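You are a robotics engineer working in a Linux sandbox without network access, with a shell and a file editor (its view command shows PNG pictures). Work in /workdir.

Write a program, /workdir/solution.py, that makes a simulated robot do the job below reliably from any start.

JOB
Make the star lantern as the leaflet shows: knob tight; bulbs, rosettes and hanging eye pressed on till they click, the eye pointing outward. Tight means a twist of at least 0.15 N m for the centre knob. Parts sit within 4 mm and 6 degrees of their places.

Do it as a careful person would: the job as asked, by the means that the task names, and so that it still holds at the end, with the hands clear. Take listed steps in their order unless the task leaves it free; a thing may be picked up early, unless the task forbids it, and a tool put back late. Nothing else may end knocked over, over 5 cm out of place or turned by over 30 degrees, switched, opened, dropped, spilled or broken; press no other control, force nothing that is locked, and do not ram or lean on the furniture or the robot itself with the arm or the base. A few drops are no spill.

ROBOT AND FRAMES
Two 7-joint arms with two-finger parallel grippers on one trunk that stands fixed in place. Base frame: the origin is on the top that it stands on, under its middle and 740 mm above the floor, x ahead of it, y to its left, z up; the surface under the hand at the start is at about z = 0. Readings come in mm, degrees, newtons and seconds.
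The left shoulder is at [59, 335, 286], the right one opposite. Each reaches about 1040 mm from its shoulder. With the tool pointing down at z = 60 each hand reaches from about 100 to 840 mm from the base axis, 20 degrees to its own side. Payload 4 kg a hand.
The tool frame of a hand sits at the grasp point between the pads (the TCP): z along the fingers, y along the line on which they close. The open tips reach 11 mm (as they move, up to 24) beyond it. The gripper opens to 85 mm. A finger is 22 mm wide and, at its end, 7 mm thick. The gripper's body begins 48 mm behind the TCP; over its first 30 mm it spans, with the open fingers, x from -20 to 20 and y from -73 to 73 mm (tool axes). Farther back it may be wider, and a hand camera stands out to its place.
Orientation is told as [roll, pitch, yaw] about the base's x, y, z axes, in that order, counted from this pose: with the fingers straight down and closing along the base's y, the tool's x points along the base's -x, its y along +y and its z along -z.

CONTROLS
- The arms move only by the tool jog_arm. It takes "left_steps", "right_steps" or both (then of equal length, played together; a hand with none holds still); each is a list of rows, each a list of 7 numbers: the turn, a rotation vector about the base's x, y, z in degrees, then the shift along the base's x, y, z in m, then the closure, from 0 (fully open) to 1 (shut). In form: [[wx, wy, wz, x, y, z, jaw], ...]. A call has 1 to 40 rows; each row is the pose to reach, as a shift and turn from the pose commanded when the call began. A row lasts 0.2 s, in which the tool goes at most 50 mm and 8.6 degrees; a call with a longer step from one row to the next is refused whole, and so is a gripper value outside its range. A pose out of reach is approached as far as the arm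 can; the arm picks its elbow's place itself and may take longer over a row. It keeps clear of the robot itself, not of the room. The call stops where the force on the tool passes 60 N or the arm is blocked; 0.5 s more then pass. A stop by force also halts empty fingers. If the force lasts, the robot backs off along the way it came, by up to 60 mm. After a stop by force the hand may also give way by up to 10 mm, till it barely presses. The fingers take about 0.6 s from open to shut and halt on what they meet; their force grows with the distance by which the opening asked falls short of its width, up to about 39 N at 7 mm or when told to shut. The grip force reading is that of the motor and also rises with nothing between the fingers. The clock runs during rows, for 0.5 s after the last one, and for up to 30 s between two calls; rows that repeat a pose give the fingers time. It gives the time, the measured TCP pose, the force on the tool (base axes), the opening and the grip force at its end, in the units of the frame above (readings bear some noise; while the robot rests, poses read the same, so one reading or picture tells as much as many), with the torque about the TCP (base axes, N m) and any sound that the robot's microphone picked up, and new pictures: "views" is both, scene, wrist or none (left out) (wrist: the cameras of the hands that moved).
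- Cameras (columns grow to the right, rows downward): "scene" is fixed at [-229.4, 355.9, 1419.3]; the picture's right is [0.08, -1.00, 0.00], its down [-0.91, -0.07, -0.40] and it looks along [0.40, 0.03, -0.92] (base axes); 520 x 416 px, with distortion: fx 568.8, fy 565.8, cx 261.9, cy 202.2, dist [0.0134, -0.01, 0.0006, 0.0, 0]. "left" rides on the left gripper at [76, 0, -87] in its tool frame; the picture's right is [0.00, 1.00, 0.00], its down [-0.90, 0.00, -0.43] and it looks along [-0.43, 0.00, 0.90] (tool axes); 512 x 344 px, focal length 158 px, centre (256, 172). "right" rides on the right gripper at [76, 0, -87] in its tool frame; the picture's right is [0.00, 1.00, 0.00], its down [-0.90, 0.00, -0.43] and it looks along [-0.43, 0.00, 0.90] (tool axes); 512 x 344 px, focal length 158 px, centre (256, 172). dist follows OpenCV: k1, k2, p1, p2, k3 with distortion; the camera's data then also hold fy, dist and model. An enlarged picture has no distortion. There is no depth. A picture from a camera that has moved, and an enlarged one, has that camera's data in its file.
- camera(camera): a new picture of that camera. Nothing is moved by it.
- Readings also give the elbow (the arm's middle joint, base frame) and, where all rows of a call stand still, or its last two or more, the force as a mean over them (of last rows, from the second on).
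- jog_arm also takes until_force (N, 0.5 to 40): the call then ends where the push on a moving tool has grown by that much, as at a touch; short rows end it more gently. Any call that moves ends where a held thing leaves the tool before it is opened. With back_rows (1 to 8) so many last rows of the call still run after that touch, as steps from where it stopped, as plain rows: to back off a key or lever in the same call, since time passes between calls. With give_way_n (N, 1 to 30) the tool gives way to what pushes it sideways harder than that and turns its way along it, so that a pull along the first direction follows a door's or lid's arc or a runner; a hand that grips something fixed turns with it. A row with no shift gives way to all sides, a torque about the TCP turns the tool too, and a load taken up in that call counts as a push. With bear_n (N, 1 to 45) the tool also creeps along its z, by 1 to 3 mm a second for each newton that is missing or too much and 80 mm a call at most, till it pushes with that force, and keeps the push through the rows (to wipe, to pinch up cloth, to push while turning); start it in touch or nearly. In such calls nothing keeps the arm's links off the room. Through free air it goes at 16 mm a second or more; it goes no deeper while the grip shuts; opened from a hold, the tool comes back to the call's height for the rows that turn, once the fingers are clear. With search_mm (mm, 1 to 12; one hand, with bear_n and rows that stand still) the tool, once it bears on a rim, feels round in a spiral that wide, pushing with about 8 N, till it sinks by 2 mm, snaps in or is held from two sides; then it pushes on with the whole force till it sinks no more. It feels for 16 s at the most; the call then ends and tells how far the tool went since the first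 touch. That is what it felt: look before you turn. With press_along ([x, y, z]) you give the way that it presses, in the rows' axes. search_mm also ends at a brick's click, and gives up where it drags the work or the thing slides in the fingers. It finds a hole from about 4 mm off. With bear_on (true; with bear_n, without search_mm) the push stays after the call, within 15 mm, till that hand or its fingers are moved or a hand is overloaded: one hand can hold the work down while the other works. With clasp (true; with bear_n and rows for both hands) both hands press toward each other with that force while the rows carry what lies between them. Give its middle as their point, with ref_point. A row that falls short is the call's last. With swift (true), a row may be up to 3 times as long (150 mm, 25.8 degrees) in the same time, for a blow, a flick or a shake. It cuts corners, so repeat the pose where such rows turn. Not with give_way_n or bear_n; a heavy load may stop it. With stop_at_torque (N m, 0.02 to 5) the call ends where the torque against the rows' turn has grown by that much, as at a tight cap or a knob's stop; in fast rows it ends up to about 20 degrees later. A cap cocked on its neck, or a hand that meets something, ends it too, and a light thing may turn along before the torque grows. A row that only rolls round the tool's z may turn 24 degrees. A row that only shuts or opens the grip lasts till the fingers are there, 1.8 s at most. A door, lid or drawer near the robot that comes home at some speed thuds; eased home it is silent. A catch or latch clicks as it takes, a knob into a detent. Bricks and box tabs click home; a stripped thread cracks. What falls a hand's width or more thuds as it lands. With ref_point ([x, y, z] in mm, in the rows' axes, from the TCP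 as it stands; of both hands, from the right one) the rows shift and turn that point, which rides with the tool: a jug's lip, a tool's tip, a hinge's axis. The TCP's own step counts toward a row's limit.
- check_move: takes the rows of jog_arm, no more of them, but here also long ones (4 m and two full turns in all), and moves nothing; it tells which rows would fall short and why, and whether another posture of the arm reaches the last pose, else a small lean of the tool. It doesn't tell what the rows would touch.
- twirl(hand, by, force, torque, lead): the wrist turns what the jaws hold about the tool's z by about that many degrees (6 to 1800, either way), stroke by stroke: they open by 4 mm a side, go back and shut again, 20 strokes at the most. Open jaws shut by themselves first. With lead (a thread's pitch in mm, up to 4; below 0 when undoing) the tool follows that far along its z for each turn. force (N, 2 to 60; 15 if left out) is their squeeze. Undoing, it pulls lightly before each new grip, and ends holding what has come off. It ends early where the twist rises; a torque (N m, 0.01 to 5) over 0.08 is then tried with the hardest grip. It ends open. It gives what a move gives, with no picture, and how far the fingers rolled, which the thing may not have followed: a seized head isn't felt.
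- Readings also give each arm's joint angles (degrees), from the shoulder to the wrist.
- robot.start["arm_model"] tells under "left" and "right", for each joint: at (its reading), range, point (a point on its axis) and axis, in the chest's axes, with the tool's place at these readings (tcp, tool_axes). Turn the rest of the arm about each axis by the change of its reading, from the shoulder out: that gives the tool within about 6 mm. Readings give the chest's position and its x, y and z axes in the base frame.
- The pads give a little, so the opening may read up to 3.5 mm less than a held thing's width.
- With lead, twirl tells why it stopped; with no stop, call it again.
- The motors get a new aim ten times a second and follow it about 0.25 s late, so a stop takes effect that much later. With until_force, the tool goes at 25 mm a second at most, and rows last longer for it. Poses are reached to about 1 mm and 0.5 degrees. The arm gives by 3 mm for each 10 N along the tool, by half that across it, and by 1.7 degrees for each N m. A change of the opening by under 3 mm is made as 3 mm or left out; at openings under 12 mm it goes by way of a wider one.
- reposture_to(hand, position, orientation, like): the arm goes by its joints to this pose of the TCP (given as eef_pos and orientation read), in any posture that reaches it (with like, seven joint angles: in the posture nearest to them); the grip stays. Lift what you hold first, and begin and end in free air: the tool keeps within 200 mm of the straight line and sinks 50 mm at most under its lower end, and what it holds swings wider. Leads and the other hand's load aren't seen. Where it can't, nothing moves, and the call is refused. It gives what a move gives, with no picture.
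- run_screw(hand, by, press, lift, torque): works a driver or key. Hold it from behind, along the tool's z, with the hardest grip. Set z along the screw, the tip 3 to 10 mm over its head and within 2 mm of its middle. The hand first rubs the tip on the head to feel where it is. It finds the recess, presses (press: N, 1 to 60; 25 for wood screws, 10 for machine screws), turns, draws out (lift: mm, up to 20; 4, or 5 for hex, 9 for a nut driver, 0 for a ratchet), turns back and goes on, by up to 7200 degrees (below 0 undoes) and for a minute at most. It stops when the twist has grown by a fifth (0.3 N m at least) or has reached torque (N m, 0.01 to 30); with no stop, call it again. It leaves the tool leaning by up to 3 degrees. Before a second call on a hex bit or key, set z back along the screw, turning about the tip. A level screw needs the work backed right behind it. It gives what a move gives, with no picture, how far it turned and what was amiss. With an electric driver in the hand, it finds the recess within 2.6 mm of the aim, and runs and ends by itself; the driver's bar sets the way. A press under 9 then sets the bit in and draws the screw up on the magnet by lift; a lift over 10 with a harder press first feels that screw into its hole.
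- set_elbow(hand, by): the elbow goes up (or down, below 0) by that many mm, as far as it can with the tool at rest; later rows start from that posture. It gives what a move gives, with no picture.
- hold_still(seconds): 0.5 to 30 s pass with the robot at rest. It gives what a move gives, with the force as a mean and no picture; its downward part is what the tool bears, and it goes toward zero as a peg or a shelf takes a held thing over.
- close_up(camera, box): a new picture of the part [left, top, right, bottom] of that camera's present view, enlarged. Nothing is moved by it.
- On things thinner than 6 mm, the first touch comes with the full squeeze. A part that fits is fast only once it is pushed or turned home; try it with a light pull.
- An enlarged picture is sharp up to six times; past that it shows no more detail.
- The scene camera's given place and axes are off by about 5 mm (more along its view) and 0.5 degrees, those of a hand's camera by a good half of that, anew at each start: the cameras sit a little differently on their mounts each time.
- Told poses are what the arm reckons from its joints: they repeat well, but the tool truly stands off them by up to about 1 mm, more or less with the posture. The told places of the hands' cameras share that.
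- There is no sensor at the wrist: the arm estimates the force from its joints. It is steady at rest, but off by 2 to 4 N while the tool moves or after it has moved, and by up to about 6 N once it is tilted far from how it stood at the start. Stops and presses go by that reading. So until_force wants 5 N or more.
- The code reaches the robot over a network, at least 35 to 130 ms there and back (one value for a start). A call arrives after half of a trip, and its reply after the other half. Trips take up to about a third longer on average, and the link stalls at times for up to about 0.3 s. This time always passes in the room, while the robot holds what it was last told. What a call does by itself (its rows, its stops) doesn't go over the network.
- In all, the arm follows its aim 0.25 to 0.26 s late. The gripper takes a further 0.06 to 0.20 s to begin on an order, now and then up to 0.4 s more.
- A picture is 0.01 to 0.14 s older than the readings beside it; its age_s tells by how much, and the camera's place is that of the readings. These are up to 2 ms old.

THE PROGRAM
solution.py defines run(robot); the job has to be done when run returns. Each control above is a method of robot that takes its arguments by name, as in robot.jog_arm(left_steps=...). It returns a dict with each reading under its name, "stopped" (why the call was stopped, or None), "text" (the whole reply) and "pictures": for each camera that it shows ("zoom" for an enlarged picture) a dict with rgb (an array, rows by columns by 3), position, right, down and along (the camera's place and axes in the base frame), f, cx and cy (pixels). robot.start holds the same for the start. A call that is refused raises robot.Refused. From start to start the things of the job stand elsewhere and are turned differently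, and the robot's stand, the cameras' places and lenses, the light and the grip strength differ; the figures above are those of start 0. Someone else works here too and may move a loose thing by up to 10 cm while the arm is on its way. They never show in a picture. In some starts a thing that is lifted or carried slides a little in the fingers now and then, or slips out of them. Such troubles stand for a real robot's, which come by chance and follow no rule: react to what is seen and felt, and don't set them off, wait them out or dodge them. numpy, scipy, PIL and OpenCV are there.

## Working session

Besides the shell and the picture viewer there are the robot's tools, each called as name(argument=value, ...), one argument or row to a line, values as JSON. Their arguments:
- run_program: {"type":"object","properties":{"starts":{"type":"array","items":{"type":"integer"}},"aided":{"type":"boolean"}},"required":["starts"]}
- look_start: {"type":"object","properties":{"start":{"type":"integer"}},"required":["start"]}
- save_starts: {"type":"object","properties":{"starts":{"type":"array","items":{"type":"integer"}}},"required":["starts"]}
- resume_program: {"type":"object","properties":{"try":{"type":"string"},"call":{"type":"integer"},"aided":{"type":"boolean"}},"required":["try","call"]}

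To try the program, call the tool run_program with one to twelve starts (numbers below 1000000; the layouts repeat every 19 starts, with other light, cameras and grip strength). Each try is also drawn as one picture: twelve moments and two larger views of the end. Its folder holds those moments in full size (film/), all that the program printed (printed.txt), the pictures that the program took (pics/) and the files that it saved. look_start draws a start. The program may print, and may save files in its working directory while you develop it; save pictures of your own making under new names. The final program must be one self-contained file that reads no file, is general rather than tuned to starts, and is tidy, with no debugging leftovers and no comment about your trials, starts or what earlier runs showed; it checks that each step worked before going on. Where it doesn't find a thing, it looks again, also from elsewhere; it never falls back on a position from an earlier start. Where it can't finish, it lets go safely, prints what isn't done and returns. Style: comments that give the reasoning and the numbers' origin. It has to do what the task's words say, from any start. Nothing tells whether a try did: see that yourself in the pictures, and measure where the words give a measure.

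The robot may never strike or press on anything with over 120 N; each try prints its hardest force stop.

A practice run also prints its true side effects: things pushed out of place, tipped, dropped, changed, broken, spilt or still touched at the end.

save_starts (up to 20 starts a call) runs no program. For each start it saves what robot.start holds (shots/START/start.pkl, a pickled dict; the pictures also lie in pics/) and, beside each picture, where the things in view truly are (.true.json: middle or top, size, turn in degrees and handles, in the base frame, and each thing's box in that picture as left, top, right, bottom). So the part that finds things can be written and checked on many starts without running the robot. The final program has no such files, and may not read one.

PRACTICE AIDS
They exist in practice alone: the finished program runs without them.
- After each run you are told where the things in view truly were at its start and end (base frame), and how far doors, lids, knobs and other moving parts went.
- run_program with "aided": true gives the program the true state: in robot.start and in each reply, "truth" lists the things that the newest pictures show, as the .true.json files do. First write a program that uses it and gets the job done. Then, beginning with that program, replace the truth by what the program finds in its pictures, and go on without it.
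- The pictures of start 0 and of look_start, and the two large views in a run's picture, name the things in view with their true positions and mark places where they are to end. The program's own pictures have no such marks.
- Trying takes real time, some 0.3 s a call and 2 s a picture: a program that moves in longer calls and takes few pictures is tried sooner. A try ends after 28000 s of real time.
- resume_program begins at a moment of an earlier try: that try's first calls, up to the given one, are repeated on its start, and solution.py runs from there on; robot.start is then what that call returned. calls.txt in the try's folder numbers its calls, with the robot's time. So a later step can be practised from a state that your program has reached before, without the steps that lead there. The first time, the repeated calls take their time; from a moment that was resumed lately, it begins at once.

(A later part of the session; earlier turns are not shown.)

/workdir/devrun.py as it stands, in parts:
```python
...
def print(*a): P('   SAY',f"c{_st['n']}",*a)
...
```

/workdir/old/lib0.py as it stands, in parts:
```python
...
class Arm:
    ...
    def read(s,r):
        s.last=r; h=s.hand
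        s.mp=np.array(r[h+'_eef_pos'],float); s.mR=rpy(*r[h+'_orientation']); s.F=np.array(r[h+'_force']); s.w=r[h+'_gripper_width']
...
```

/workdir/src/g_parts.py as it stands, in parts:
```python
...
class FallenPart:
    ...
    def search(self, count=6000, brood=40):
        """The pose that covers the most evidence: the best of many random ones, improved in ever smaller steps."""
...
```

View /workdir/v/t.png

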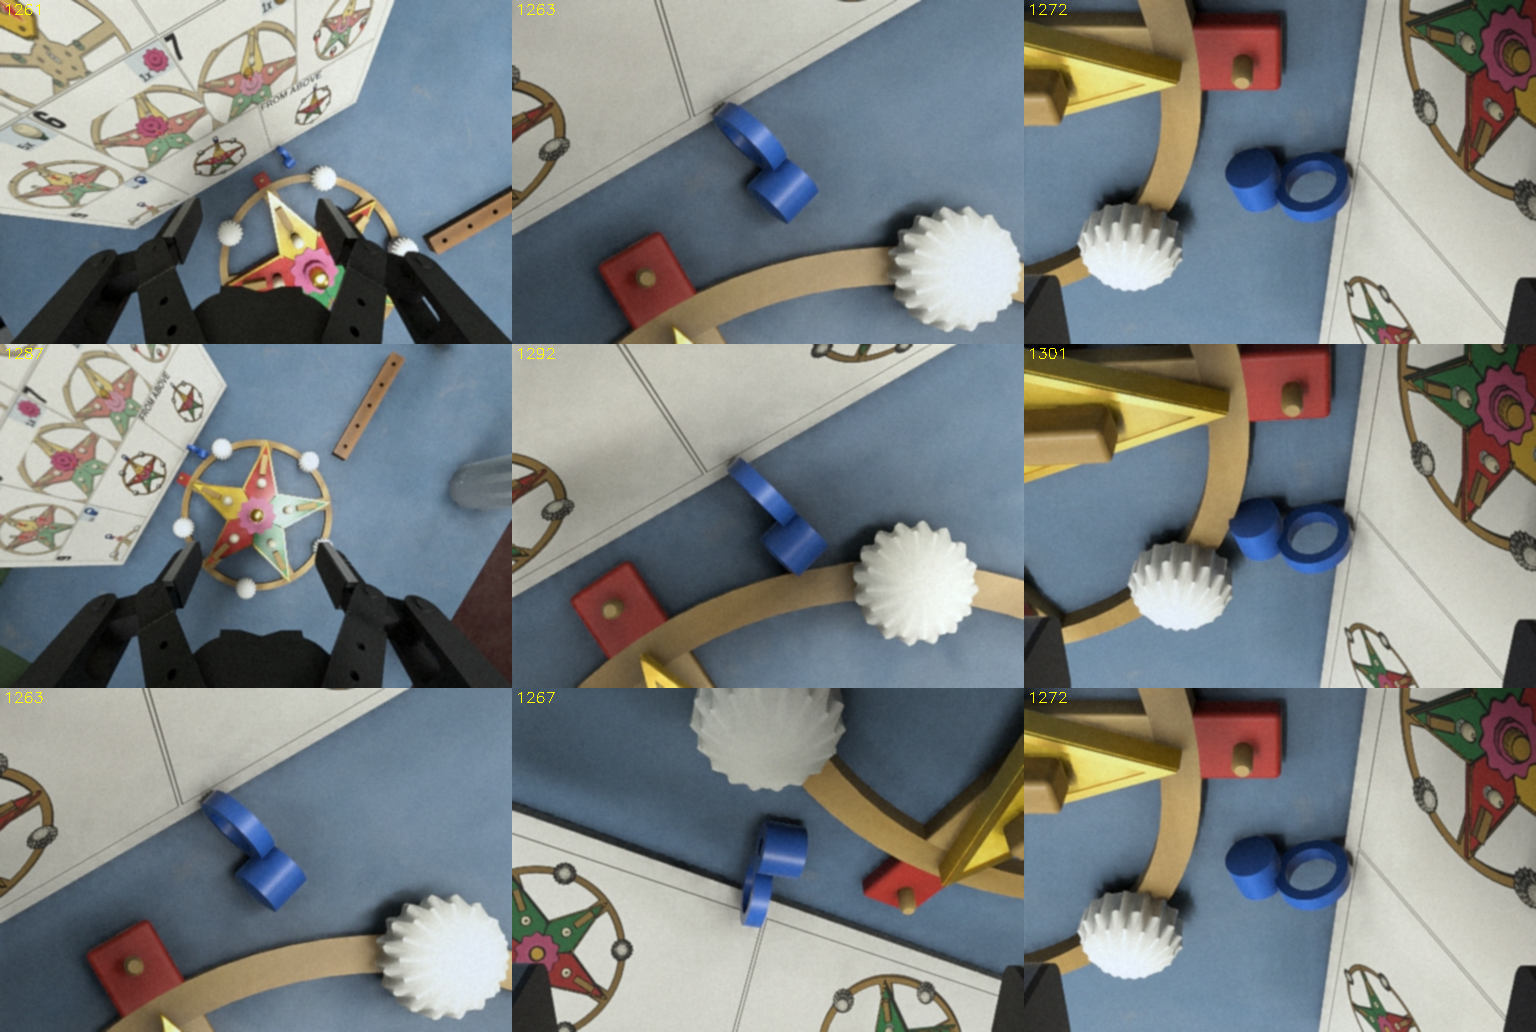

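```bash
cd /workdir; cat src/f_table.py src/c_shapes.py
```

```text
# ---------------------------------------------------------------------------------------------
# The map of the table
# ---------------------------------------------------------------------------------------------

class Table:
    """How high things stand on the table, on a grid whose first index runs along x."""

    CELL = 2.0
    CORNER = np.array([-100.0, -1000.0])
    # Heights are rounded up to these: fine where the lantern's layers lie, coarse above.
    LEVELS = np.array([8, 17, 21, 24, 30, 50, 75, 100, 125, 150, 180, 210, 240, 270, 900.0])
    # No loose part is higher than PART, and other small things stay under LOW. The highest things
    # on the table are the leaflets, tent cards whose fronts rise by SLOPE.
    PART, LOW, TALL, WALL, SLOPE = 24, 50, 270, 900, 1.82

    def __init__(self):
        cells = np.moveaxis(np.indices((550, 1050)), 0, -1)
        self.points = np.dstack([self.CORNER + cells * self.CELL, np.zeros(cells.shape[:2])])
        self.bare = np.zeros(cells.shape[:2], bool)
        self.foreign = np.zeros_like(self.bare)
        self.tall = np.zeros(self.bare.shape)
        self.distances = self.support = None
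        self.stack([])

    def cell(self, points):
        cells = np.round((np.asarray(points)[..., :2] - self.CORNER) / self.CELL).astype(int)
        return tuple(np.moveaxis(np.clip(cells, 0, np.array(self.bare.shape) - 1), -1, 0))

    def disc(self, point, radius):
        return np.hypot(self.points[..., 0] - point[0], self.points[..., 1] - point[1]) < radius

    def is_open(self, point):
        """What seems to lie within a tall thing is a picture on a leaflet, or a part of the robot."""
        return self.tall[self.cell(point)] < 30

    def distance_to(self, cells):
        return cv2.distanceTransform((~cells).astype(np.uint8), cv2.DIST_L2, 5).clip(0, 1000) * self.CELL

    def flatten(self, view, steepest):
        """Each cell's pixel, and whether it is in sight within that angle from straight down."""
        in_camera = carry(view.inward, self.points)
        pixels = view.to_pixels(in_camera)
        blind = cv2.dilate(view.blind, np.ones((13, 13), np.uint8))
        return pixels, (self.disc(view.eye[:3, 3], view.eye[2, 3] * math.tan(math.radians(steepest)))
                        & (in_camera[..., 2] > 20) & (sample(blind, pixels) == 0)
                        & (pixels > 0).all(-1) & (pixels < np.array(view.size[::-1]) - 1).all(-1))

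    def draw(self, views, frame, parts, posts):
        """Makes the map from views of all sides: a cell is bare if any of them shows the table there."""
        bare = self.disc(frame[:3, 3], 180)
        for view in views:
            pixels, seen = self.flatten(view, 62)
            bare |= seen & (sample(view.masks["table"].astype(np.uint8), pixels) > 0)
        patches, _ = ndimage.label(ndimage.binary_opening(ndimage.binary_closing(bare)))
        self.bare = patches == patches[self.cell(frame[:3, 3])]
        rows, columns = (np.flatnonzero(self.bare.sum(axis) > 50) for axis in (1, 0))
        top = np.zeros_like(bare)
        top[rows[0] + 3:rows[-1] - 3, columns[0] + 3:columns[-1] - 3] = True
        self.foreign = ~self.bare
        for point, size in parts:
            self.foreign &= ~self.disc(point, size / 2 + 12)
        # What a disc of 45 mm fits into is no small thing, and may be tall and overhang by 20 mm.
        inside = self.distance_to(self.distance_to(~(top & self.foreign)) > 45)
        self.tall = np.where((inside < 65) | (self.distance_to(top) > 70), self.TALL, 0.0)
        self.slope_leaflet(inside < 45, frame)
        self.tall[rows[-1]:] = self.WALL
        for point in posts:
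            self.tall[self.disc(point, 54)] = self.WALL

    def slope_leaflet(self, large, frame):
        """The large thing behind the frame is the leaflet; the hands need the room over its foot."""
        x, y = self.points[:, 0, 0], self.points[0, :, 1]
        fronts = x[(large & (x[:, None] > frame[0, 3])).argmax(0)]
        level = np.abs(fronts - np.median(fronts[np.abs(y - frame[1, 3]) < 100])) < 20
        level &= (np.abs(y - frame[1, 3]) < 300) & (fronts > frame[0, 3])
        if level.sum() * self.CELL > 250:
            behind = x[:, None] - np.polyval(np.polyfit(y[level], fronts[level], 1), y)
            leaflet = ndimage.binary_dilation(level, iterations=35) & (behind > -30)
            self.tall[leaflet] = np.minimum(self.tall, self.SLOPE * np.maximum(behind + 3, 0))[leaflet]

    def renew(self, view, frame, ignored):
        """A view from close above replaces what was known; the bodies in `ignored` count as table."""
        pixels, seen = self.flatten(view, 40)
        margin = 2 * round(4 * view.f / view.eye[2, 3]) + 1
        skipped = cv2.dilate(view.silhouette(ignored), np.ones((margin, margin), np.uint8))
        self.bare[seen] = sample((~view.masks["solid"]).astype(np.uint8) | skipped, pixels)[seen] > 0
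        self.bare |= self.disc(frame[:3, 3], 150)
        # The wooden things, frame and rack, are no higher than the parts.
        self.foreign &= self.distance_to(seen & (sample(view.masks["wood"].astype(np.uint8), pixels) > 0)) > 10

    def stack(self, bodies):
        """Works out the room round all that is on the map and round these bodies, and their heights."""
        tops = np.zeros(self.bare.shape, np.uint8)
        for corners in low_first(bodies):
            fill_hull(tops, ((corners[:, :2] - self.CORNER) / self.CELL)[:, ::-1], round(corners[:, 2].max()))
        # What lies close beside a body mustn't seem to lie on it.
        self.support = cv2.erode(tops, np.ones((3, 3), np.uint8))
        heights = np.max([self.tall, ~self.bare * np.where(self.foreign, self.LOW, self.PART), tops], 0)
        self.distances = np.array([self.distance_to(heights > below) for below in (0, *self.LEVELS[:-1])])

    def intrusion(self, poses, balls):
        """0 if all balls have the gap they wish for, 1 if one touches something, more if it is inside."""
        centres = balls[:, :3] @ np.swapaxes(poses[..., :3, :3], -1, -2) + poses[..., None, :3, 3]
        beside = np.moveaxis(self.distances[(slice(None), *self.cell(centres))], 0, -1)
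        gaps = np.hypot(beside, np.maximum(centres[..., 2:] - self.LEVELS, 0)).min(-1)
        # The finger tips alone may come right down to the table top.
        gaps = np.minimum(gaps, centres[..., 2] + np.where(balls[:, 4] > 4, 0, balls[:, 4])) - balls[:, 3]
        return np.maximum(1 - gaps / balls[:, 4], 0).max(-1)

    def free_spots(self, radius):
        """Places 40 mm apart with bare table within that radius or, failing that, those with the most.

        They are well out from the robot's posts and well short of the leaflets.
        """
        spots, room = self.points[::20, ::20], self.distances[0, ::20, ::20]
        room = room * (spots[..., 0] > 180) * (spots[..., 0] < 600)
        return spots[room >= min(radius, np.sort(room, None)[-6])]


# ---------------------------------------------------------------------------------------------
# Shapes: lists of (colour, corners) of convex bodies, those in front last. The sizes are measured
# from enlarged pictures of the parts. Colour None only hides; "solid" is whatever isn't table.
# ---------------------------------------------------------------------------------------------

def lathe(profile, x=0.0, sides=32):
    """The corners of a round body with these (radius, height) pairs."""
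    angles = np.arange(sides) * 2 * np.pi / sides
    return np.array([[x + r * math.cos(a), r * math.sin(a), z] for r, z in profile for a in angles])


def prism(corners, low, high):
    return np.array([[x, y, z] for x, y in corners for z in (low, high)], float)


def block(x0, x1, y0, y1, low, high):
    return prism([(x0, y0), (x1, y0), (x1, y1), (x0, y1)], low, high)


def hoop(inner, outer, high, pieces, x=0.0):
    """A flat ring as convex pieces."""
    angles = np.linspace(0, 2 * np.pi, pieces + 1)
    return [prism([(x + r * math.cos(a), r * math.sin(a)) for r in (inner, outer) for a in pair], 0, high)
            for pair in zip(angles, angles[1:])]


def around(count, corners):
    return [carry(turn(z=360 * k / count), corners) for k in range(count)]


def dyed(colour, bodies):
    return [(colour, corners) for corners in bodies]


def moved(pose, shape):
    return [(colour, carry(pose, corners)) for colour, corners in shape]


def bodies_of(shape):
    return [corners for _, corners in shape]


def low_first(bodies):
    return sorted(bodies, key=lambda corners: corners[:, 2].max())


def skin_of(shape, count=200):
    """Points spread evenly over the shape's surface, with their outward normals and their colours."""
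    hulls = [ConvexHull(corners) for corners in bodies_of(shape)]
    faces = np.vstack([hull.points[hull.simplices] for hull in hulls])
    normals = np.vstack([hull.equations[:, :3] for hull in hulls])
    colours = np.repeat([colour for colour, _ in shape], [len(hull.simplices) for hull in hulls])
    areas = np.linalg.norm(np.cross(faces[:, 1] - faces[:, 0], faces[:, 2] - faces[:, 0]), axis=1)
    chance = np.random.default_rng(0)
    drawn = chance.choice(len(faces), 20 * count, p=areas / areas.sum())
    points = np.einsum("ni,nij->nj", chance.dirichlet([1, 1, 1], len(drawn)), faces[drawn])
    lifted = np.column_stack([points + 0.2 * normals[drawn], np.ones(len(drawn))])
    # Of the points that no other body covers, each next one is the farthest from those before it.
    gaps, chosen = 1e6 * np.all([(lifted @ hull.equations.T).max(1) > 0 for hull in hulls], 0), []
    for _ in range(count):
        chosen.append(gaps.argmax())
        gaps = np.minimum(gaps, np.linalg.norm(points - points[chosen[-1]], axis=1))
    return points[chosen], normals[drawn[chosen]], colours[drawn[chosen]]


# The frame: origin under its post, the red tab along x.
TAB = block(147, 177.4, -11.9, 11.9, 0, 7.7)
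WHEEL = [*hoop(141.9, 154.2, 7.9, 60), lathe([(42.6, 0), (42.6, 7.9)], sides=48),
         *around(5, block(30, 145, -11.8, 11.8, 0, 7.9))]
SOCKETS = around(5, lathe([(6.8, 7.9), (6.8, 20.1), (6.1, 20.8)], x=60.8))
POST_WIDTH = 8.0
PEGS = [*around(5, lathe([(2.8, 7.9), (2.8, 16.8)], x=-148, sides=12)),
        lathe([(2.8, 7.7), (2.8, 16.8)], x=167.2, sides=12), lathe([(4, 7.9), (4, 37.7), (3, 39.7)], sides=12)]
FRAME = [("red", TAB), *dyed("wood", WHEEL + PEGS), *dyed("green", SOCKETS)]
# A star point: origin under its large hole, tip along x; a plate and the handle on it.
POINT = [prism([(-46.5, -9.3), (-46.5, 9.3), (-11.7, 34.7), (-11.7, -34.7), (88.8, 0)], 0, 8.8),
         block(18.5, 56.7, -6, 6, 8.8, 21)]
# A bulb, upright: origin at the underside of the collar between stem and glass.
STEM = [lathe([(3.0, -13), (3.85, -11.8), (3.85, 0)]), lathe([(7.1, 0), (7.1, 4.7)])]
GLASS = [lathe([(8.0, 4.7), (8.45, 10.4), (8.4, 14.4), (6.8, 18.4), (4.3, 21.4), (1.7, 23.2)])]
# The flower: a petal along x.
FLOWER = [lathe([(32, 0), (32, 4)], sides=40),
          *around(10, prism([(30, -9.4), (30, 9.4), (36.7, 2.8), (37.5, 0), (36.7, -2.8)], 0, 4)),
          lathe([(18.5, 4), (18.5, 13.3)])]
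KNOB = [lathe([(13.47, 0), (13.47, 11), (11.15, 15.9), (7.1, 18.25), (2, 19)])]
ROSETTE = [lathe([(18.25, 0), (19.2, 11.9), (16.3, 16.6), (10.75, 21.1), (2, 22)])]
# The hanging eye: origin under its boss, the ring along x.
EYE = [*hoop(9.0, 13.1, 6.1, 24, x=20.2), lathe([(9.05, 0), (9.05, 14.2)])]


def tip_reach(width):
    """How far the finger tips stand beyond the TCP: they swing on links of 57 mm."""
    return math.sqrt(57.15 ** 2 - (min(width, 86) / 2 - 5.5) ** 2) - 32.7


def finger_bodies(width):
    """What the gripper hides from its own camera, in the tool's frame, with a small margin."""
    tip, inner = tip_reach(width), width / 2 - 1.0
    pad = block(-12, 12, inner, inner + 10, tip - 40, tip + 1)
    back = block(-9, 9, inner + 5, inner + 17, tip - 45, tip - 6)
    links = np.vstack([block(-15, 15, inner, inner + 30, tip - 50, tip - 36), block(-20, 20, 4, 75, -70, -55)])
    palm = block(-20, 30, -45, 45, -85, -62)
    return [body * [1, side, 1] for body in (pad, back, links) for side in (1, -1)] + [palm]


def hand_balls(width):
    """Balls that enclose fingers, gripper, camera and wrist, in the tool's frame.

    Each is x, y, z, radius and the gap wished for round it: small at the finger tips, whose
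    place and neighbours are known well.
    """
    tip, half = tip_reach(width), width / 2
    finger = [(x, half + 3.5, tip - 3.5, 3.5, 3) for x in (-7.5, 0, 7.5)]
    finger += [(x, half + 7, tip - 14, 8, 4) for x in (-4, 4)]
    finger += [(0, half + 10, tip - 33, 17, 6), (0, 0.3 * half + 36, -40, 23, 10), (0, 0.15 * half + 42, -66, 24, 12)]
    body = [(0, 0, -82, 40), (0, 0, -115, 42), (-42, 0, -105, 23), (81, 0, -98, 22), (48, 0, -125, 20),
            (52, 30, -160, 26), (52, -30, -160, 26), *[(0, 0, z, 48) for z in range(-160, -311, -50)]]
    return np.array([(x, side * y, *rest) for x, y, *rest in finger for side in (1, -1)]
                    + [(*ball, 12) for ball in body], float)
```

```bash
cd /workdir; grep -n "^==" runs/022_start113/log.txt | cut -c1-110 | head -22; grep -n "^==" runs/022_start123/log.txt | cut -c1-110 | head -22
```

```text
41:== 0 yellow point c119 t207 frame [394.1 260.4] -0.2
57:== 1 red point c156 t269 frame [391.7 262.2] 1.5
77:== 2 red point c188 t320 frame [391.8 260.9] 1.3
97:== 3 green point c220 t362 frame [392.4 263.3] 1.3
105:== 3 green point c241 t388 frame [392.4 263.3] 1.3
127:== 3 green point c286 t474 frame [394.1 262.3] 1.2
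146:== 4 green point c353 t565 frame [393.8 260.8] 1.1
157:== 5 bulb c388 t619 frame [394.  262.7] 1.0
167:== 6 bulb c414 t654 frame [391.2 262.4] 1.1
181:== 6 bulb c459 t715 frame [391.2 262.4] 1.1
211:== 7 bulb c534 t830 frame [392.1 260.1] 1.1
222:== 8 bulb c572 t895 frame [391.5 262.7] 0.7
248:== 9 bulb c614 t970 frame [391.8 259.9] 1.3
262:== 10 flower c655 t1045 frame [394.5 262.6] 1.0
270:== 10 flower c676 t1074 frame [394.5 262.6] 1.0
289:== 10 flower c736 t1164 frame [392.5 262.2] 1.2
312:== 11 knob c806 t1275 frame [392.4 261.1] 1.1
320:== 11 knob c827 t1305 frame [392.4 261.1] 1.1
358:== 12 rosette c933 t1621 frame [389.1 275.2] -19.4
366:== 12 rosette c954 t1646 frame [389.1 275.2] -19.4
403:== 13 rosette c1039 t1781 frame [387.2 274.7] -19.6
418:== 13 rosette c1070 t1829 frame [387.2 274.7] -19.6
23:== 0 yellow point c108 t171 frame [394.8 -40.6] 0.0
47:== 1 red point c147 t224 frame [393.4 -38.6] -0.1
58:== 2 red point c177 t269 frame [394.1 -41.7] -0.0
76:== 3 green point c208 t320 frame [394.3 -39.1] -0.0
92:== 4 green point c238 t357 frame [395.5 -41.2] -0.1
100:== 4 green point c259 t383 frame [395.5 -41.2] -0.1
124:== 4 green point c328 t490 frame [394.3 -42.1] 0.2
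157:== 5 bulb c408 t599 frame [395.6 -39.6] -0.0
183:== 6 bulb c471 t689 frame [394.1 -40.3] 0.0
220:== 7 bulb c541 t800 frame [393.8 -41.6] 0.4
241:== 7 bulb c586 t862 frame [396.1 -38.4] -0.1
273:== 8 bulb c665 t980 frame [393.4 -38.3] -0.8
317:== 9 bulb c731 t1081 frame [394.1 -39.5] 0.1
339:== 10 flower c777 t1161 frame [393.8 -40.4] -0.0
358:== 11 knob c813 t1214 frame [393.7 -39.2] 0.0
366:== 11 knob c834 t1237 frame [393.7 -39.2] 0.0
406:== 12 rosette c951 t1572 frame [394.7 -39.3] -8.5
417:== 13 rosette c978 t1607 frame [390.7 -39.9] -8.8
429:== 14 rosette c1006 t1644 frame [392.  -37.9] -8.4
440:== 15 rosette c1033 t1678 frame [392.9 -42.8] -8.8
455:== 16 rosette c1069 t1739 frame [390.3 -41.1] -10.2
466:== 17 eye c1097 t1772 frame [390.9 -43.1] -10.1
```

```bash
cd /workdir; sed -n 335,357p runs/022_start113/log.txt | cut -c1-170; echo; sed -n 385,405p runs/022_start123/log.txt | cut -c1-170; for d in runs/019_* runs/020_* runs/021_* runs/022_*; do a=$(grep -m1 "^== 11" $d/log.txt | awk '{print $NF}'); b=$(grep -m1 "^== 12" $d/log.txt | awk '{print $NF}'); echo -n "${d#runs/}:$a>$b "; done
```

```text
   p0874 measure_lying 0.95 [-0.5  0.2  0.  -0.  -0.   1.3] 
   p0879 measure_load 0.50 [ 0.1  0.1 -0.  -0.   0.1 -0.1] 
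   p0884 fit_frame True 0.97 [ 0.6 -1.5  0.7  0.  -0.   0.2] 
   p0885 measure_load 0.46 [-0.7 -0.  -0.  -0.  -0.  -0.1] 
   c887 t1390 jog_a {'until_force': 6} [-0.5  0.   9. ] F [-0.4, 1.3, 0.8] Mz -0.11 w 25.7 38.6 row 7 (left hand): touch 
   c888 t1392 jog_a {'bear_n': 5} [-0.7  0.1  8.9] F [-1.3, 1.4, 5.9] Mz -0.13 w 25.7 38.5  
   c889 t1411 twirl {'by': 240, 'lead': 1.0} [-0.2 -1.2  5.7] F [-1.4, -1.2, 2.6] Mz 0.02 w 39.1 0.2  ['fingers rolled: 240.0', 'strokes: 3']
   p0895 fit_frame True 0.97 [ 0.5 -0.1  0.5 -0.   0.   0.3] 
   CENTRE 26.9 left True 26.7
   c899 t1456 twirl {'by': 470, 'lead': 1.0}  F [0.8, -0.9, 1.3] Mz -0.04 w 39.1 0.0  ['fingers rolled: 470.0', 'strokes: 4']
   c901 t1495 twirl {'by': 470, 'lead': 1.0}  F [-0.5, -2.0, 1.0] Mz 0.08 w 39.7 0.0  ['fingers rolled: 470.0', 'strokes: 4']
   c903 t1533 twirl {'by': 470, 'lead': 1.0}  F [-0.3, 0.7, 2.7] Mz -0.03 w 40.9 0.1  ['fingers rolled: 470.0', 'strokes: 4']
   c905 t1570 twirl {'by': 420.0, 'lead': 1.0}  F [-0.7, -1.9, 1.2] Mz 0.16 w 39.7 0.1  ['fingers rolled: 420.0', 'strokes: 4']
   c908 t1575 jog_a {'bear_n': 10}  F [-1.8, 2.6, 10.5] Mz 0.18 w 26.4 39.1  
   c909 t1580 jog_a {'bear_n': 10, 'stop_at_torque': 0.22}  F [-1.8, 1.3, 9.9] Mz 0.06 w 25.7 38.7  
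   c913 t1585 jog_a {'bear_n': 10}  F [-1.3, 3.4, 10.8] Mz 0.02 w 25.7 38.6  
   c914 t1592 jog_a {'bear_n': 10, 'stop_at_torque': 0.22}  F [-2.5, 1.8, 12.4] Mz -0.02 w 25.7 39.0  
   c918 t1597 jog_a {'bear_n': 10}  F [-2.0, 0.8, 9.2] Mz 0.21 w 25.7 37.7  
   c919 t1600 jog_a {'bear_n': 10, 'stop_at_torque': 0.22}  F [1.6, -0.2, 2.1] Mz -0.01 w 25.7 39.4 row 12 (left hand): the torque grew by the amount asked; the commanded
   c923 t1605 jog_a {'bear_n': 10}  F [-1.0, -0.7, 9.2] Mz 0.06 w 26.7 39.0  
   c924 t1610 jog_a {'bear_n': 10, 'stop_at_torque': 0.22}  F [0.8, -0.3, 3.0] Mz 0.1 w 26.7 38.5 row 18 (left hand): the torque grew by the amount asked; the commanded p
   p0933 fit_frame True 0.98 [ 2.6 -5.3 -0.   0.   0.   3.4] 
   RESULT knob ok 127

   p0902 fit_frame True 0.91 [ 1.8 -1.8  0.7  0.1 -0.1  0.5] 
   p0903 measure_load 0.45 [ 0.2 -0.1 -0.   0.   0.1 -0.3] 
   c905 t1348 jog_a {'until_force': 6} [-0.3 -0.   6.9] F [0.5, -0.8, -0.1] Mz 0.09 w 26.0 41.7 row 7 (right hand): touch 
   c906 t1349 jog_a {'bear_n': 5} [-0.2  0.1  6.9] F [-2.4, -2.8, 7.0] Mz 0.06 w 26.0 42.0  
   c907 t1368 twirl {'by': 240, 'lead': 1.0} [1.4 0.2 5.3] F [1.4, 0.3, -1.1] Mz -0.11 w 39.2 0.0  ['fingers rolled: 240.0', 'strokes: 3']
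   p0913 fit_frame True 0.91 [ 0.5 -0.   0.5  0.1 -0.1  0. ] 
   CENTRE 26.9 right True 26.8
   c917 t1414 twirl {'by': 470, 'lead': 1.0}  F [1.3, 0.8, -1.0] Mz 0.01 w 39.2 0.1  ['fingers rolled: 470.0', 'strokes: 4']
   c919 t1452 twirl {'by': 470, 'lead': 1.0}  F [1.8, -0.4, -0.7] Mz 0.05 w 39.2 0.1  ['fingers rolled: 470.0', 'strokes: 4']
   c921 t1490 twirl {'by': 470, 'lead': 1.0}  F [-0.2, -0.3, -1.6] Mz -0.14 w 40.4 0.1  ['fingers rolled: 470.0', 'strokes: 4']
   c923 t1527 twirl {'by': 420.0, 'lead': 1.0}  F [1.1, 1.1, -1.8] Mz 0.0 w 39.2 0.0  ['fingers rolled: 420.0', 'strokes: 4']
   c926 t1531 jog_a {'bear_n': 10}  F [-3.2, -1.7, 11.5] Mz -0.01 w 26.4 41.6  
   c927 t1536 jog_a {'bear_n': 10, 'stop_at_torque': 0.22}  F [-2.3, 0.5, 8.1] Mz 0.05 w 25.6 41.7  
   c931 t1541 jog_a {'bear_n': 10}  F [-2.5, -0.2, 10.8] Mz 0.0 w 25.6 41.6  
   c932 t1546 jog_a {'bear_n': 10, 'stop_at_torque': 0.22}  F [-2.2, 2.4, 9.6] Mz 0.1 w 25.6 41.8  
   c936 t1552 jog_a {'bear_n': 10}  F [-0.9, -0.9, 10.9] Mz -0.07 w 25.6 41.6  
   c937 t1554 jog_a {'bear_n': 10, 'stop_at_torque': 0.22}  F [0.1, -0.6, -1.2] Mz 0.01 w 25.6 42.1 row 8 (right hand): the torque grew by the amount asked; the commanded
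   c941 t1558 jog_a {'bear_n': 10}  F [0.4, -5.0, 14.4] Mz -0.06 w 26.4 41.9  
   c942 t1562 jog_a {'bear_n': 10, 'stop_at_torque': 0.22}  F [0.5, -1.6, -0.6] Mz 0.05 w 25.6 42.0 row 11 (right hand): the torque grew by the amount asked; the commande
   p0951 fit_frame True 0.99 [ 0.3  4.8 -0.2  0.  -0.  -2.5] 
   RESULT knob ok 138
019_start0:-1.0>-26.3 019_start1:-1.2>-3.1 019_start10:-0.5>-0.9 019_start11:2.2>-2.4 019_start13:-0.1>-4.7 019_start15:-1.2>-8.8 019_start16:1.0>-0.1 019_start17:-1.4>-1.7 019_start18:0.3> 019_start2:-0.2>0.0 019_start4:> 019_start5:-3.4>-3.7 020_start18:> 021_start100:-0.1>-18.0 021_start101:0.1>-0.7 021_start102:0.1>-0.5 021_start103:2.1>1.8 021_start104:-0.1>-0.5 021_start105:0.1>-0.0 021_start106:0.7>0.2 021_start107:0.5>-0.0 021_start108:-8.6>3.7 021_start109:-0.2>-0.4 021_start110:0.5>-8.0 021_start111:1.6>0.7 022_start112:-0.2>1.3 022_start113:1.1>-19.4 022_start114:0.0>-2.6 022_start115:-1.1>-3.0 022_start116:-0.1>-0.5 022_start117:-0.2>0.3 022_start118:0.4>0.7 022_start119:-1.0>-1.4 022_start120:-0.8>-0.6 022_start121:0.6>0.9 022_start122:0.1>0.2 022_start123:0.0>-8.5 grep: runs/020_start18/log.txt: No such file or directory
grep: runs/020_start18/log.txt: No such file or directory
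```

```bash
cd /workdir; python3 - <<'E'
import glob,re
for d in sorted(glob.glob('runs/01[6-9]_*')+glob.glob('runs/02*')):
    try: L=open(d+'/log.txt').read().split('\n')
    except: continue
    s=[l for l in L if l.startswith('== 11')]; e=[l for l in L if l.startswith('== 12')]
    if not s or not e: continue
    out=[]
    for i,l in enumerate(L):
        if 'stop_at_torque' in l:
            m=re.search(r'row (\d+)',l); m0=re.search(r'Mz (\S+)',L[i-1]); m1=re.search(r'Mz (\S+)',l)
            out.append(f"{m.group(1) if m else '-'}({m0.group(1) if m0 else '?'})")
    print(d[5:],f"{float(e[0].split()[-1])-float(s[-1].split()[-1]):6.1f}",' '.join(out))
E
sed -n 1,222p src/e_hand.py | grep -n "def \|twirl" 
```

```text
017_start0   -4.6 19(0.05) 5(0.1)
017_start14   -2.4 5(0.01) -(0.04) 3(0.17) 3(-0.07)
017_start2    0.1 10(0.01) 6(0.02)
017_start3   -1.8 5(-0.22) 3(-0.25)
017_start4   -1.4 6(0.03) -(0.02) 3(-0.04) 3(-0.17)
017_start6   -0.7 3(0.16) 3(-0.01)
017_start7    0.0 8(-0.11) 6(0.04)
017_start9   -0.5 4(0.01) -(0.03) 4(-0.02) 2(-0.07)
019_start0  -25.3 15(0.06) 6(0.11)
019_start1   -1.9 6(-0.17) 7(-0.14)
019_start10   -0.4 11(0.0) 15(-0.02)
019_start11   -4.6 3(-0.14) 3(-0.12)
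019_start13   -4.6 15(0.07) -(0.14) 3(0.15) 3(0.09)
019_start15   -7.6 7(0.07) 6(-0.09)
019_start16   -1.1 3(-0.14) 6(-0.11)
019_start17   -0.3 9(-0.26) 13(-0.08)
019_start2    0.2 4(0.04) 12(0.19)
019_start5   -0.3 4(0.0) -(0.2) 5(-0.13) 15(0.13)
021_start100  -17.9 -(0.0) 13(0.09) -(-0.04) 19(0.03) 18(0.15)
021_start101   -0.8 -(0.3) 14(0.19) 3(0.0)
021_start102   -0.6 -(0.04) 8(-0.12) -(-0.09) 20(0.15) 3(-0.04)
021_start103    0.0 
021_start104   -0.4 -(-0.02) -(0.16) 13(0.17) 15(0.07)
021_start105    0.5 
021_start106    0.0 
021_start107   -0.5 -(0.07) -(0.11) 4(-0.1) -(0.05) 2(0.07) 2(0.15)
021_start108    3.7 6(0.17) -(0.34) -(0.19) -(0.08) -(0.27) -(0.14) -(0.18) -(0.28) -(0.2) -(0.2) -(0.14) -(0.29) -(0.26) -(0.21) -(0.25) -(0.14) -(0.24) -(0.25) -(0.19) -(0.35) -(0.21) -(0.22) -(0.2) -(0.21) -(0.29) -(0.17) -(0.11) -(0.16) -(0.19) -(0.17) -(0.1) 12(0.03) -(0.16) -(0.18) -(0.17) -(0.17) -(0.07) -(0.05) -(0.08) -(0.21) -(0.14) 20(0.05) -(0.12) -(0.15) -(0.11) -(0.09) -(0.13) -(0.09) 14(-0.02) 16(0.08)
021_start109   -0.2 -(0.0) 10(-0.15) -(-0.09) 16(0.0) 3(-0.09)
021_start110   -8.5 -(0.01) 5(-0.05) 19(-0.13)
021_start111   -0.9 -(-0.04) -(0.17) -(0.1) 3(-0.12) 3(-0.11)
022_start112    1.5 -(-0.17) 15(-0.17) -(0.01) 11(-0.08) 13(-0.15)
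022_start113  -20.5 -(0.18) -(0.02) 12(0.21) 18(0.06)
022_start114   -2.6 -(0.18) 15(0.14) 21(0.1)
022_start115   -1.9 -(0.15) 8(0.15) 16(0.14)
022_start116   -1.0 -(0.07) -(0.04) 8(0.14) 6(-0.13)
022_start117    0.0 
022_start118    0.3 -(-0.13) -(-0.08) 4(-0.14) 18(-0.07)
022_start119   -0.4 -(-0.08) -(0.07) 18(0.07) 3(-0.14)
022_start120    0.0 
022_start121    0.3 -(-0.06) 7(-0.05) -(-0.11) 3(-0.1) -(-0.09) -(0.07) 19(0.0) 13(0.02)
022_start122    0.0 
022_start123   -8.5 -(-0.01) -(0.0) 8(-0.07) 11(-0.06)
15:def spin(axis, radians):
21:def roll_bend_roll(turns):
28:def tool_at(position, yaw, lean=0.0):
33:def straight(start, goal, step, swing):
46:    def __init__(self, robot, side):
68:    def note(self, reply):
79:    def rows(self, poses):
83:    def resync(self):
86:    def play(self, poses, **options):
106:    def move(self, *goals, step=40.0, swing=8.0, rest=0, **options):
113:    def follow(self, way, step):
121:    def can_follow(self, poses):
124:    def set_opening(self, width):
128:    def open_to(self, width):
132:    def descend(self, goal, step):
140:    def rise(self):
143:    def twirl(self, angle):
145:        reply = self.note(self.robot.twirl(hand=self.side, by=angle, lead=1.0))
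149:    def press(self, force, rows=4, **options):
153:    def station(self, bearing, distance, twist, height):
159:    def pose_at(self, joints):
167:    def postures(self, poses):
193:    def strain(self, poses):
196:    def swing_to(self, goal, joints):
204:    def fingers(self):
207:    def look(self, point=None, span=None, hidden=()):
```

```bash
cd /workdir; sed -n 95,222p src/e_hand.py
```

```text
        # The tool stops some 0.3 mm off its aim, by chance. Correcting each such error would double
        # it, so the aim is only drawn toward the readings by an average over the last few.
        off = inverse(self.aim) @ self.pose
        error = np.concatenate([off[:3, 3], rotation_vector(off)])
        if np.abs(error).max() > 2.5:
            self.resync()
        else:
            self.aim = self.aim @ nudge(error / min(self.trust + 1.5, 7))
            self.trust += 1
        return reply

    def move(self, *goals, step=40.0, swing=8.0, rest=0, **options):
        poses, start = [], self.aim
        for goal in goals:
            poses += straight(start, goal, step, swing)
            start = goal
        return self.play(poses + [start] * rest, **options)

    def follow(self, way, step):
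        """Goes along closely spaced poses, skipping as many of them as a row's length allows."""
        marks = [self.aim]
        for pose, following in zip(way, way[1:]):
            if len(straight(marks[-1], following, step, 8.0)) > 1:
                marks.append(pose)
        return self.move(*marks[1:], way[-1], step=step)

    def can_follow(self, poses):
        return "fall short" not in self.robot.check_move(**{self.side + "_steps": self.rows(poses)})["text"]

    def set_opening(self, width):
        """The fingers follow during the next move."""
        self.jaw = float(np.clip(1 - width / FULL_OPENING, 0, 1))

    def open_to(self, width):
        self.set_opening(width)
        return self.play([self.aim])

    def descend(self, goal, step):
        """False if something is in the way. A jolt can pass for a touch, so the first stop doesn't count."""
        for _ in range(2):
            self.move(goal, step=step, rest=1, until_force=8)
            if self.pose[2, 3] < goal[2, 3] + 2.5:
                return True
        return False

    def rise(self):
        return self.move(shift(z=35) @ self.aim, step=12, rest=1)

    def twirl(self, angle):
        """Screws on what is between the fingers, with its lead of 1 mm. Gives the angle that they rolled."""
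        reply = self.note(self.robot.twirl(hand=self.side, by=angle, lead=1.0))
        self.resync()
        return reply["fingers rolled"]

    def press(self, force, rows=4, **options):
        """Pushes straight down, however the tool leans."""
        return self.play([self.aim] * rows, bear_n=force, press_along=[0, 0, -1], **options)

    def station(self, bearing, distance, twist, height):
        """A pose from which the camera looks straight down; the angles count outward."""
        outward = math.copysign(1, self.shoulder[1])
        x, y, _ = self.shoulder + carry(turn(z=bearing * outward), [distance, 0, 0])
        return tool_at((x, y, height), (bearing + twist) * outward + 180, CAMERA_LEAN)

    def pose_at(self, joints):
        """The tool's pose for these joint angles, to about a centimetre."""
        pose = shift(*self.shoulder)
        for k, link in enumerate((self.upper, self.fore, self.wrist)):
            roll, bend = (joints * self.senses)[2 * k:2 * k + 2]
            pose = pose @ turn(z=roll) @ turn(y=bend) @ shift(z=link)
        return pose @ turn(z=joints[6] * self.senses[6] + 180)

    def postures(self, poses):
        """Joint angles for each of the poses and SWIVELS (last index but one), and their strains.

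        A strain is 0 for an easy posture, 1 and over for one that the arm can't be trusted to reach.
        """
        poses = poses[..., None, :, :]
        line = poses[..., :3, 3] - self.wrist * poses[..., :3, 2] - self.shoulder
        span = np.linalg.norm(line, axis=-1)
        elbow = np.arccos(np.clip((span ** 2 - self.upper ** 2 - self.fore ** 2) / (2 * self.upper * self.fore), -1, 1))
        raised = np.arctan2(self.fore * np.sin(elbow), self.upper + self.fore * np.cos(elbow))
        upper_arm = (spin(2, np.arctan2(line[..., 1], line[..., 0])) @ spin(1, np.arccos(line[..., 2] / span))
                     @ spin(2, np.radians(SWIVELS)) @ spin(1, -raised))
        wrist = np.swapaxes(upper_arm @ spin(1, elbow), -1, -2) @ (poses[..., :3, :3] * [-1, -1, 1])
        shoulder, wrist = roll_bend_roll(upper_arm), roll_bend_roll(wrist)
        # Bending the other way gives the same turn; the upper arm does so rather than roll over.
        shoulder = np.where(np.abs(shoulder[..., 2:]) > 90, wrap(shoulder * [1, -1, 1] + [180, 0, 180]), shoulder)
        joints = np.insert(np.concatenate([shoulder, wrist], -1), 3, np.degrees(elbow), -1)
        near_limit = (1 - (self.limits - np.abs(joints) - 5) / 20).max(-1)
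        stretched = (span + 60 - self.upper - self.fore) / 50
        # Rather than straighten its wrist or bend it outward, the arm swings its elbow down, which
        # might then strike something.
        wrist_out = np.maximum(1 - wrist[..., 1] / 25, (np.abs(wrist[..., 0]) - 75) / 40)
        # An upright elbow and a last joint near its middle make for short ways between poses.
        awkward = (SWIVELS / 100) ** 2 + np.abs(joints[..., 6]) / 1500
        return joints * self.senses, np.maximum(np.maximum(near_limit, stretched), wrist_out).clip(0) + awkward

    def strain(self, poses):
        return self.postures(poses)[1].min(-1)

    def swing_to(self, goal, joints):
        """Goes to the pose by the joints, which unlike rows can't wind the arm against its stops."""
        angles = Rotation.from_matrix(goal[:3, :3] @ DOWN[:3, :3]).as_euler("xyz", degrees=True)
        reply = self.note(self.robot.reposture_to(hand=self.side, position=goal[:3, 3].tolist(),
                                                  orientation=angles.tolist(), like=joints.tolist()))
        self.aim, self.trust = (self.pose, 0) if reply["stopped"] else (goal, 3)
        return reply

    def fingers(self):
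        return [carry(self.pose, body) for body in finger_bodies(self.width)]

    def look(self, point=None, span=None, hidden=()):
        """A picture; with a point, enlarged so that `span` mm round it fill its height."""
        height, width = self.lens["rgb"].shape[:2]
        if point is None:
            picture = self.robot.camera(camera=self.side)["pictures"][self.side]
        else:
            seen = carry(inverse(self.pose @ self.camera @ self.mount), point)
            scale = self.lens["f"] / max(seen[2], 1.0)
            box = np.array([width, height]) / np.clip(height / (span * scale), 1.05, 6.0)
            middle = np.array([self.lens["cx"], self.lens["cy"]]) + seen[:2] * scale
            corner = np.clip(middle - box / 2, 0, [width, height] - box)
            edges = [int(v) for v in (*corner, *(corner + box))]
            picture = self.robot.close_up(camera=self.side, box=edges)["pictures"]["zoom"]
        return View(picture, self.mount, self.gains, [*hidden, *self.fingers()])
```

```bash
cd /workdir; ls; ls runs/022_start112 | grep -v "^p0\|^p1" | tr '\n' ' '; cat devrun.py | head -70; grep -n "twirl\|stop_at" runs/022_start112/calls.txt | cut -c1-260 | tail -8
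```

```text
N.pk
R1.pk
R2.pk
R3.pk
R4.pk
__pycache__
_snip.py
dbg.py
dev.py
devrun.py
drop.py
ed.py
evs.pk
evs.py
evs2.pk
evs2.py
ex6.py
ex7.py
go2.py
lab.txt
mk
mk.sh
mock.py
mont.py
new1.py
old
p
pics
r34.txt
rank.py
ref.pk
runs
seg
shots
solution.py
src
start0
t1.py
t2.py
t3.py
t4.py
t5.py
t6.py
t7.py
tst.py
tst2.py
tst3.py
v
calls.txt film film.png log.txt pics printed.txt solution.py state1053.pk state110.pk state1121.pk state1163.pk state1192.pk state1230.pk state1255.pk state1318.pk state1346.pk state1373.pk state1398.pk state1422.pk state1446.pk state151.pk state179.pk state206.pk state237.pk state265.pk state324.pk state395.pk state455.pk state509.pk state568.pk state598.pk state620.pk state848.pk state876.pk state912.pk state933.pk state990.pk 

# ---- dev only ----
import pickle as _pk, time as _tm
_lg=open('log.txt','w')
np.set_printoptions(precision=1,suppress=True,linewidth=200)
def P(*a): _lg.write(' '.join(map(str,a))+'\n'); _lg.flush()
_st={'n':0,'job':None,'pic':''}
def print(*a): P('   SAY',f"c{_st['n']}",*a)
class Spy:
    def __init__(s,r): s.r=r; s.start=r.start; s.Refused=r.Refused; s.last=r.start
    def __getattr__(s,name):
        f=getattr(s.r,name)
        def g(**k):
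            try: out=f(**k)
            except s.Refused as e: P('   REFUSED',name,k.get('hand'),np.round(k.get('position',0)),np.round(k.get('like',0)),str(e)[:100]); raise
            _st['n']+=1
            for c,p in (out.get('pictures') or {}).items():
                nm=_st['pic']=f"p{_st['n']:04d}"; j=_st['job']
                q={a:b for a,b in p.items()}; q['rgb']=cv2.imencode('.png',p['rgb'])[1]
                q['reply']={a:b for a,b in s.last.items() if a not in('pictures','truth','arm_model')}; q['side']=k['camera']; q['truth']=out.get('truth')
                if j and j.load and q['truth']:
                    m=j.load.kind.middle(j.load.pose); tr=q['truth']['things'] if isinstance(q['truth'],dict) else q['truth']
                    t=min(tr,key=lambda t:length(t['centre']-m),default=None)
                    if t and length(t['centre']-m)<30: _st['tr']=f" true {t['centre']-m}"
                if j:
                    h=j.hands[k['camera']=='right']; q.update(mount=h.mount,gains=h.gains,frame=j.frame,mounted=[(a.name,b) for a,b in j.mounted],load=j.load and (j.load.kind.name,j.load.held))
                _pk.dump(q,open(nm+'.pkl','wb'))
            if name=='check_move' and 'fall short' in out['text']: P('   short:',out['text'][:230])
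            if 'left_eef_pos' in out:
                _st['elb']=min(_st.get('elb',999),out['left_elbow'][2],out['right_elbow'][2])
                s.last=out; sd=k.get('hand') or ('left' if 'left_steps' in k else 'right')
                opt={a:b for a,b in k.items() if not a.endswith('_steps') and a not in('press_along','hand','position','orientation','like')}
                ex=[l for l in out['text'].split('\n') if l and not l.startswith(('time_s','left_','right_','chest ','stopped')) and 'joints allow' not in l]
                if name=='reposture_to': ex.append('REPOS')
                if name=='reposture_to' and np.abs(np.array(out[sd+'_joint angles'])-k['like']).max()>40: ex.append(f"like {np.round(k['like'])} got {np.round(out[sd+'_joint angles'])}")
                if (opt or out['stopped'] or ex) and not (opt=={'until_force':8} and not out['stopped'] and not ex):
                    j=_st['job']; h=''
                    if j and j.load and _st.get('seat') is not None:
                        j.load.hand.note(out); h=(inverse(j.frame@_st['seat'])@j.load.pose)[:3,3]
                    P(f"   c{_st['n']} t{out['time_s']:.0f}",name[:5],opt,h,'F',out[sd+'_force'],'Mz',out[sd+'_moment'][2],'w',out[sd+'_gripper_width'],out[sd+'_finger_force'],(out['stopped'] or '')[:130].replace('stopped in ','').replace('the force on the tool changed by as much as was asked; the commanded pose now lies on the row','touch').split("'s lin")[0],ex or '')
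            return out
        return g
def six(a,b):
    d=inverse(a)@b; return np.r_[d[:3,3],rotation_vector(d)]
import inspect as _in
_fp=fit_pose
def fit_pose(view,shape,guess,pivot,spread,reaches):
    p,s=_fp(view,shape,guess,pivot,spread,reaches); d=inverse(pivot)@p@inverse(guess)@pivot
    if _in.stack()[1].function=='fit': _st['share']=max(s,_st.get('share',0) if _st.get('sp')==_st['pic'] else 0); _st['sp']=_st['pic']; return p,s
    P('  ',_st['pic'],_in.stack()[1].function,f'{s:.2f}',np.r_[d[:3,3],rotation_vector(d)],_st.pop('tr','')); return p,s
_ff=Workplace.fit_frame
def _fit_frame(s,view):
    a=levelled(s.frame); ok=_ff(s,view); P('  ',_st['pic'],'fit_frame',ok,f"{_st['share']:.2f}",six(a,s.frame),_st.pop('tr','')); return ok
Workplace.fit_frame=_fit_frame
_fa=FallenPart.measure
def _measure(s,seat):
    p,m=_fa(s,seat); kind=s.kind; P('  ',_st['pic'],'ANYWAY',f'{m:.2f}',s.point,kind.middle(p),f'tilt {kind.tilt(p):.0f} head {heading(p):.0f} low {carry(p,kind.corners)[:,2].min():.1f}'); return p,m
FallenPart.measure=_measure
_rp=rescue_plan
def rescue_plan(table,hands,kind,pose):
    p=_rp(table,hands,kind,pose); h=p.hand; b=hand_balls(p.pinch.width+SPREAD)
    f=lambda T:f'lean {lean_of(T):.0f} str {h.strain(T):.2f} intr {table.intrusion(T,b):.2f}'
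    P(f'   plan {p.cost:.2f}',h.side,f'RESCUE{kind.pinches.index(p.pinch)} {p.goal[:2,3]} tilt {kind.tilt(p.goal):.0f}','|',f(p.start@p.grip),'|',f(p.goal@p.grip)); return p
_re=Workplace.reach
def _reach(s,hand,goal,opening=None):
    t=s.robot.last['time_s']; ok=_re(s,hand,goal,opening); q=hand.postures(goal)[0]; dev=np.abs(q-hand.joints).max(1).min()
    if not ok or dev>45: P('   reach',ok,hand.side,goal[:3,3].round(),f'lean {lean_of(goal):.0f} dev {dev:.0f}',hand.joints.round())
    return ok
Workplace.reach=_reach
799:799 1280.8 s twirl
809:809 1326.9 s twirl
811:811 1365.2 s twirl
813:813 1403.1 s twirl
815:815 1440.3 s twirl
```

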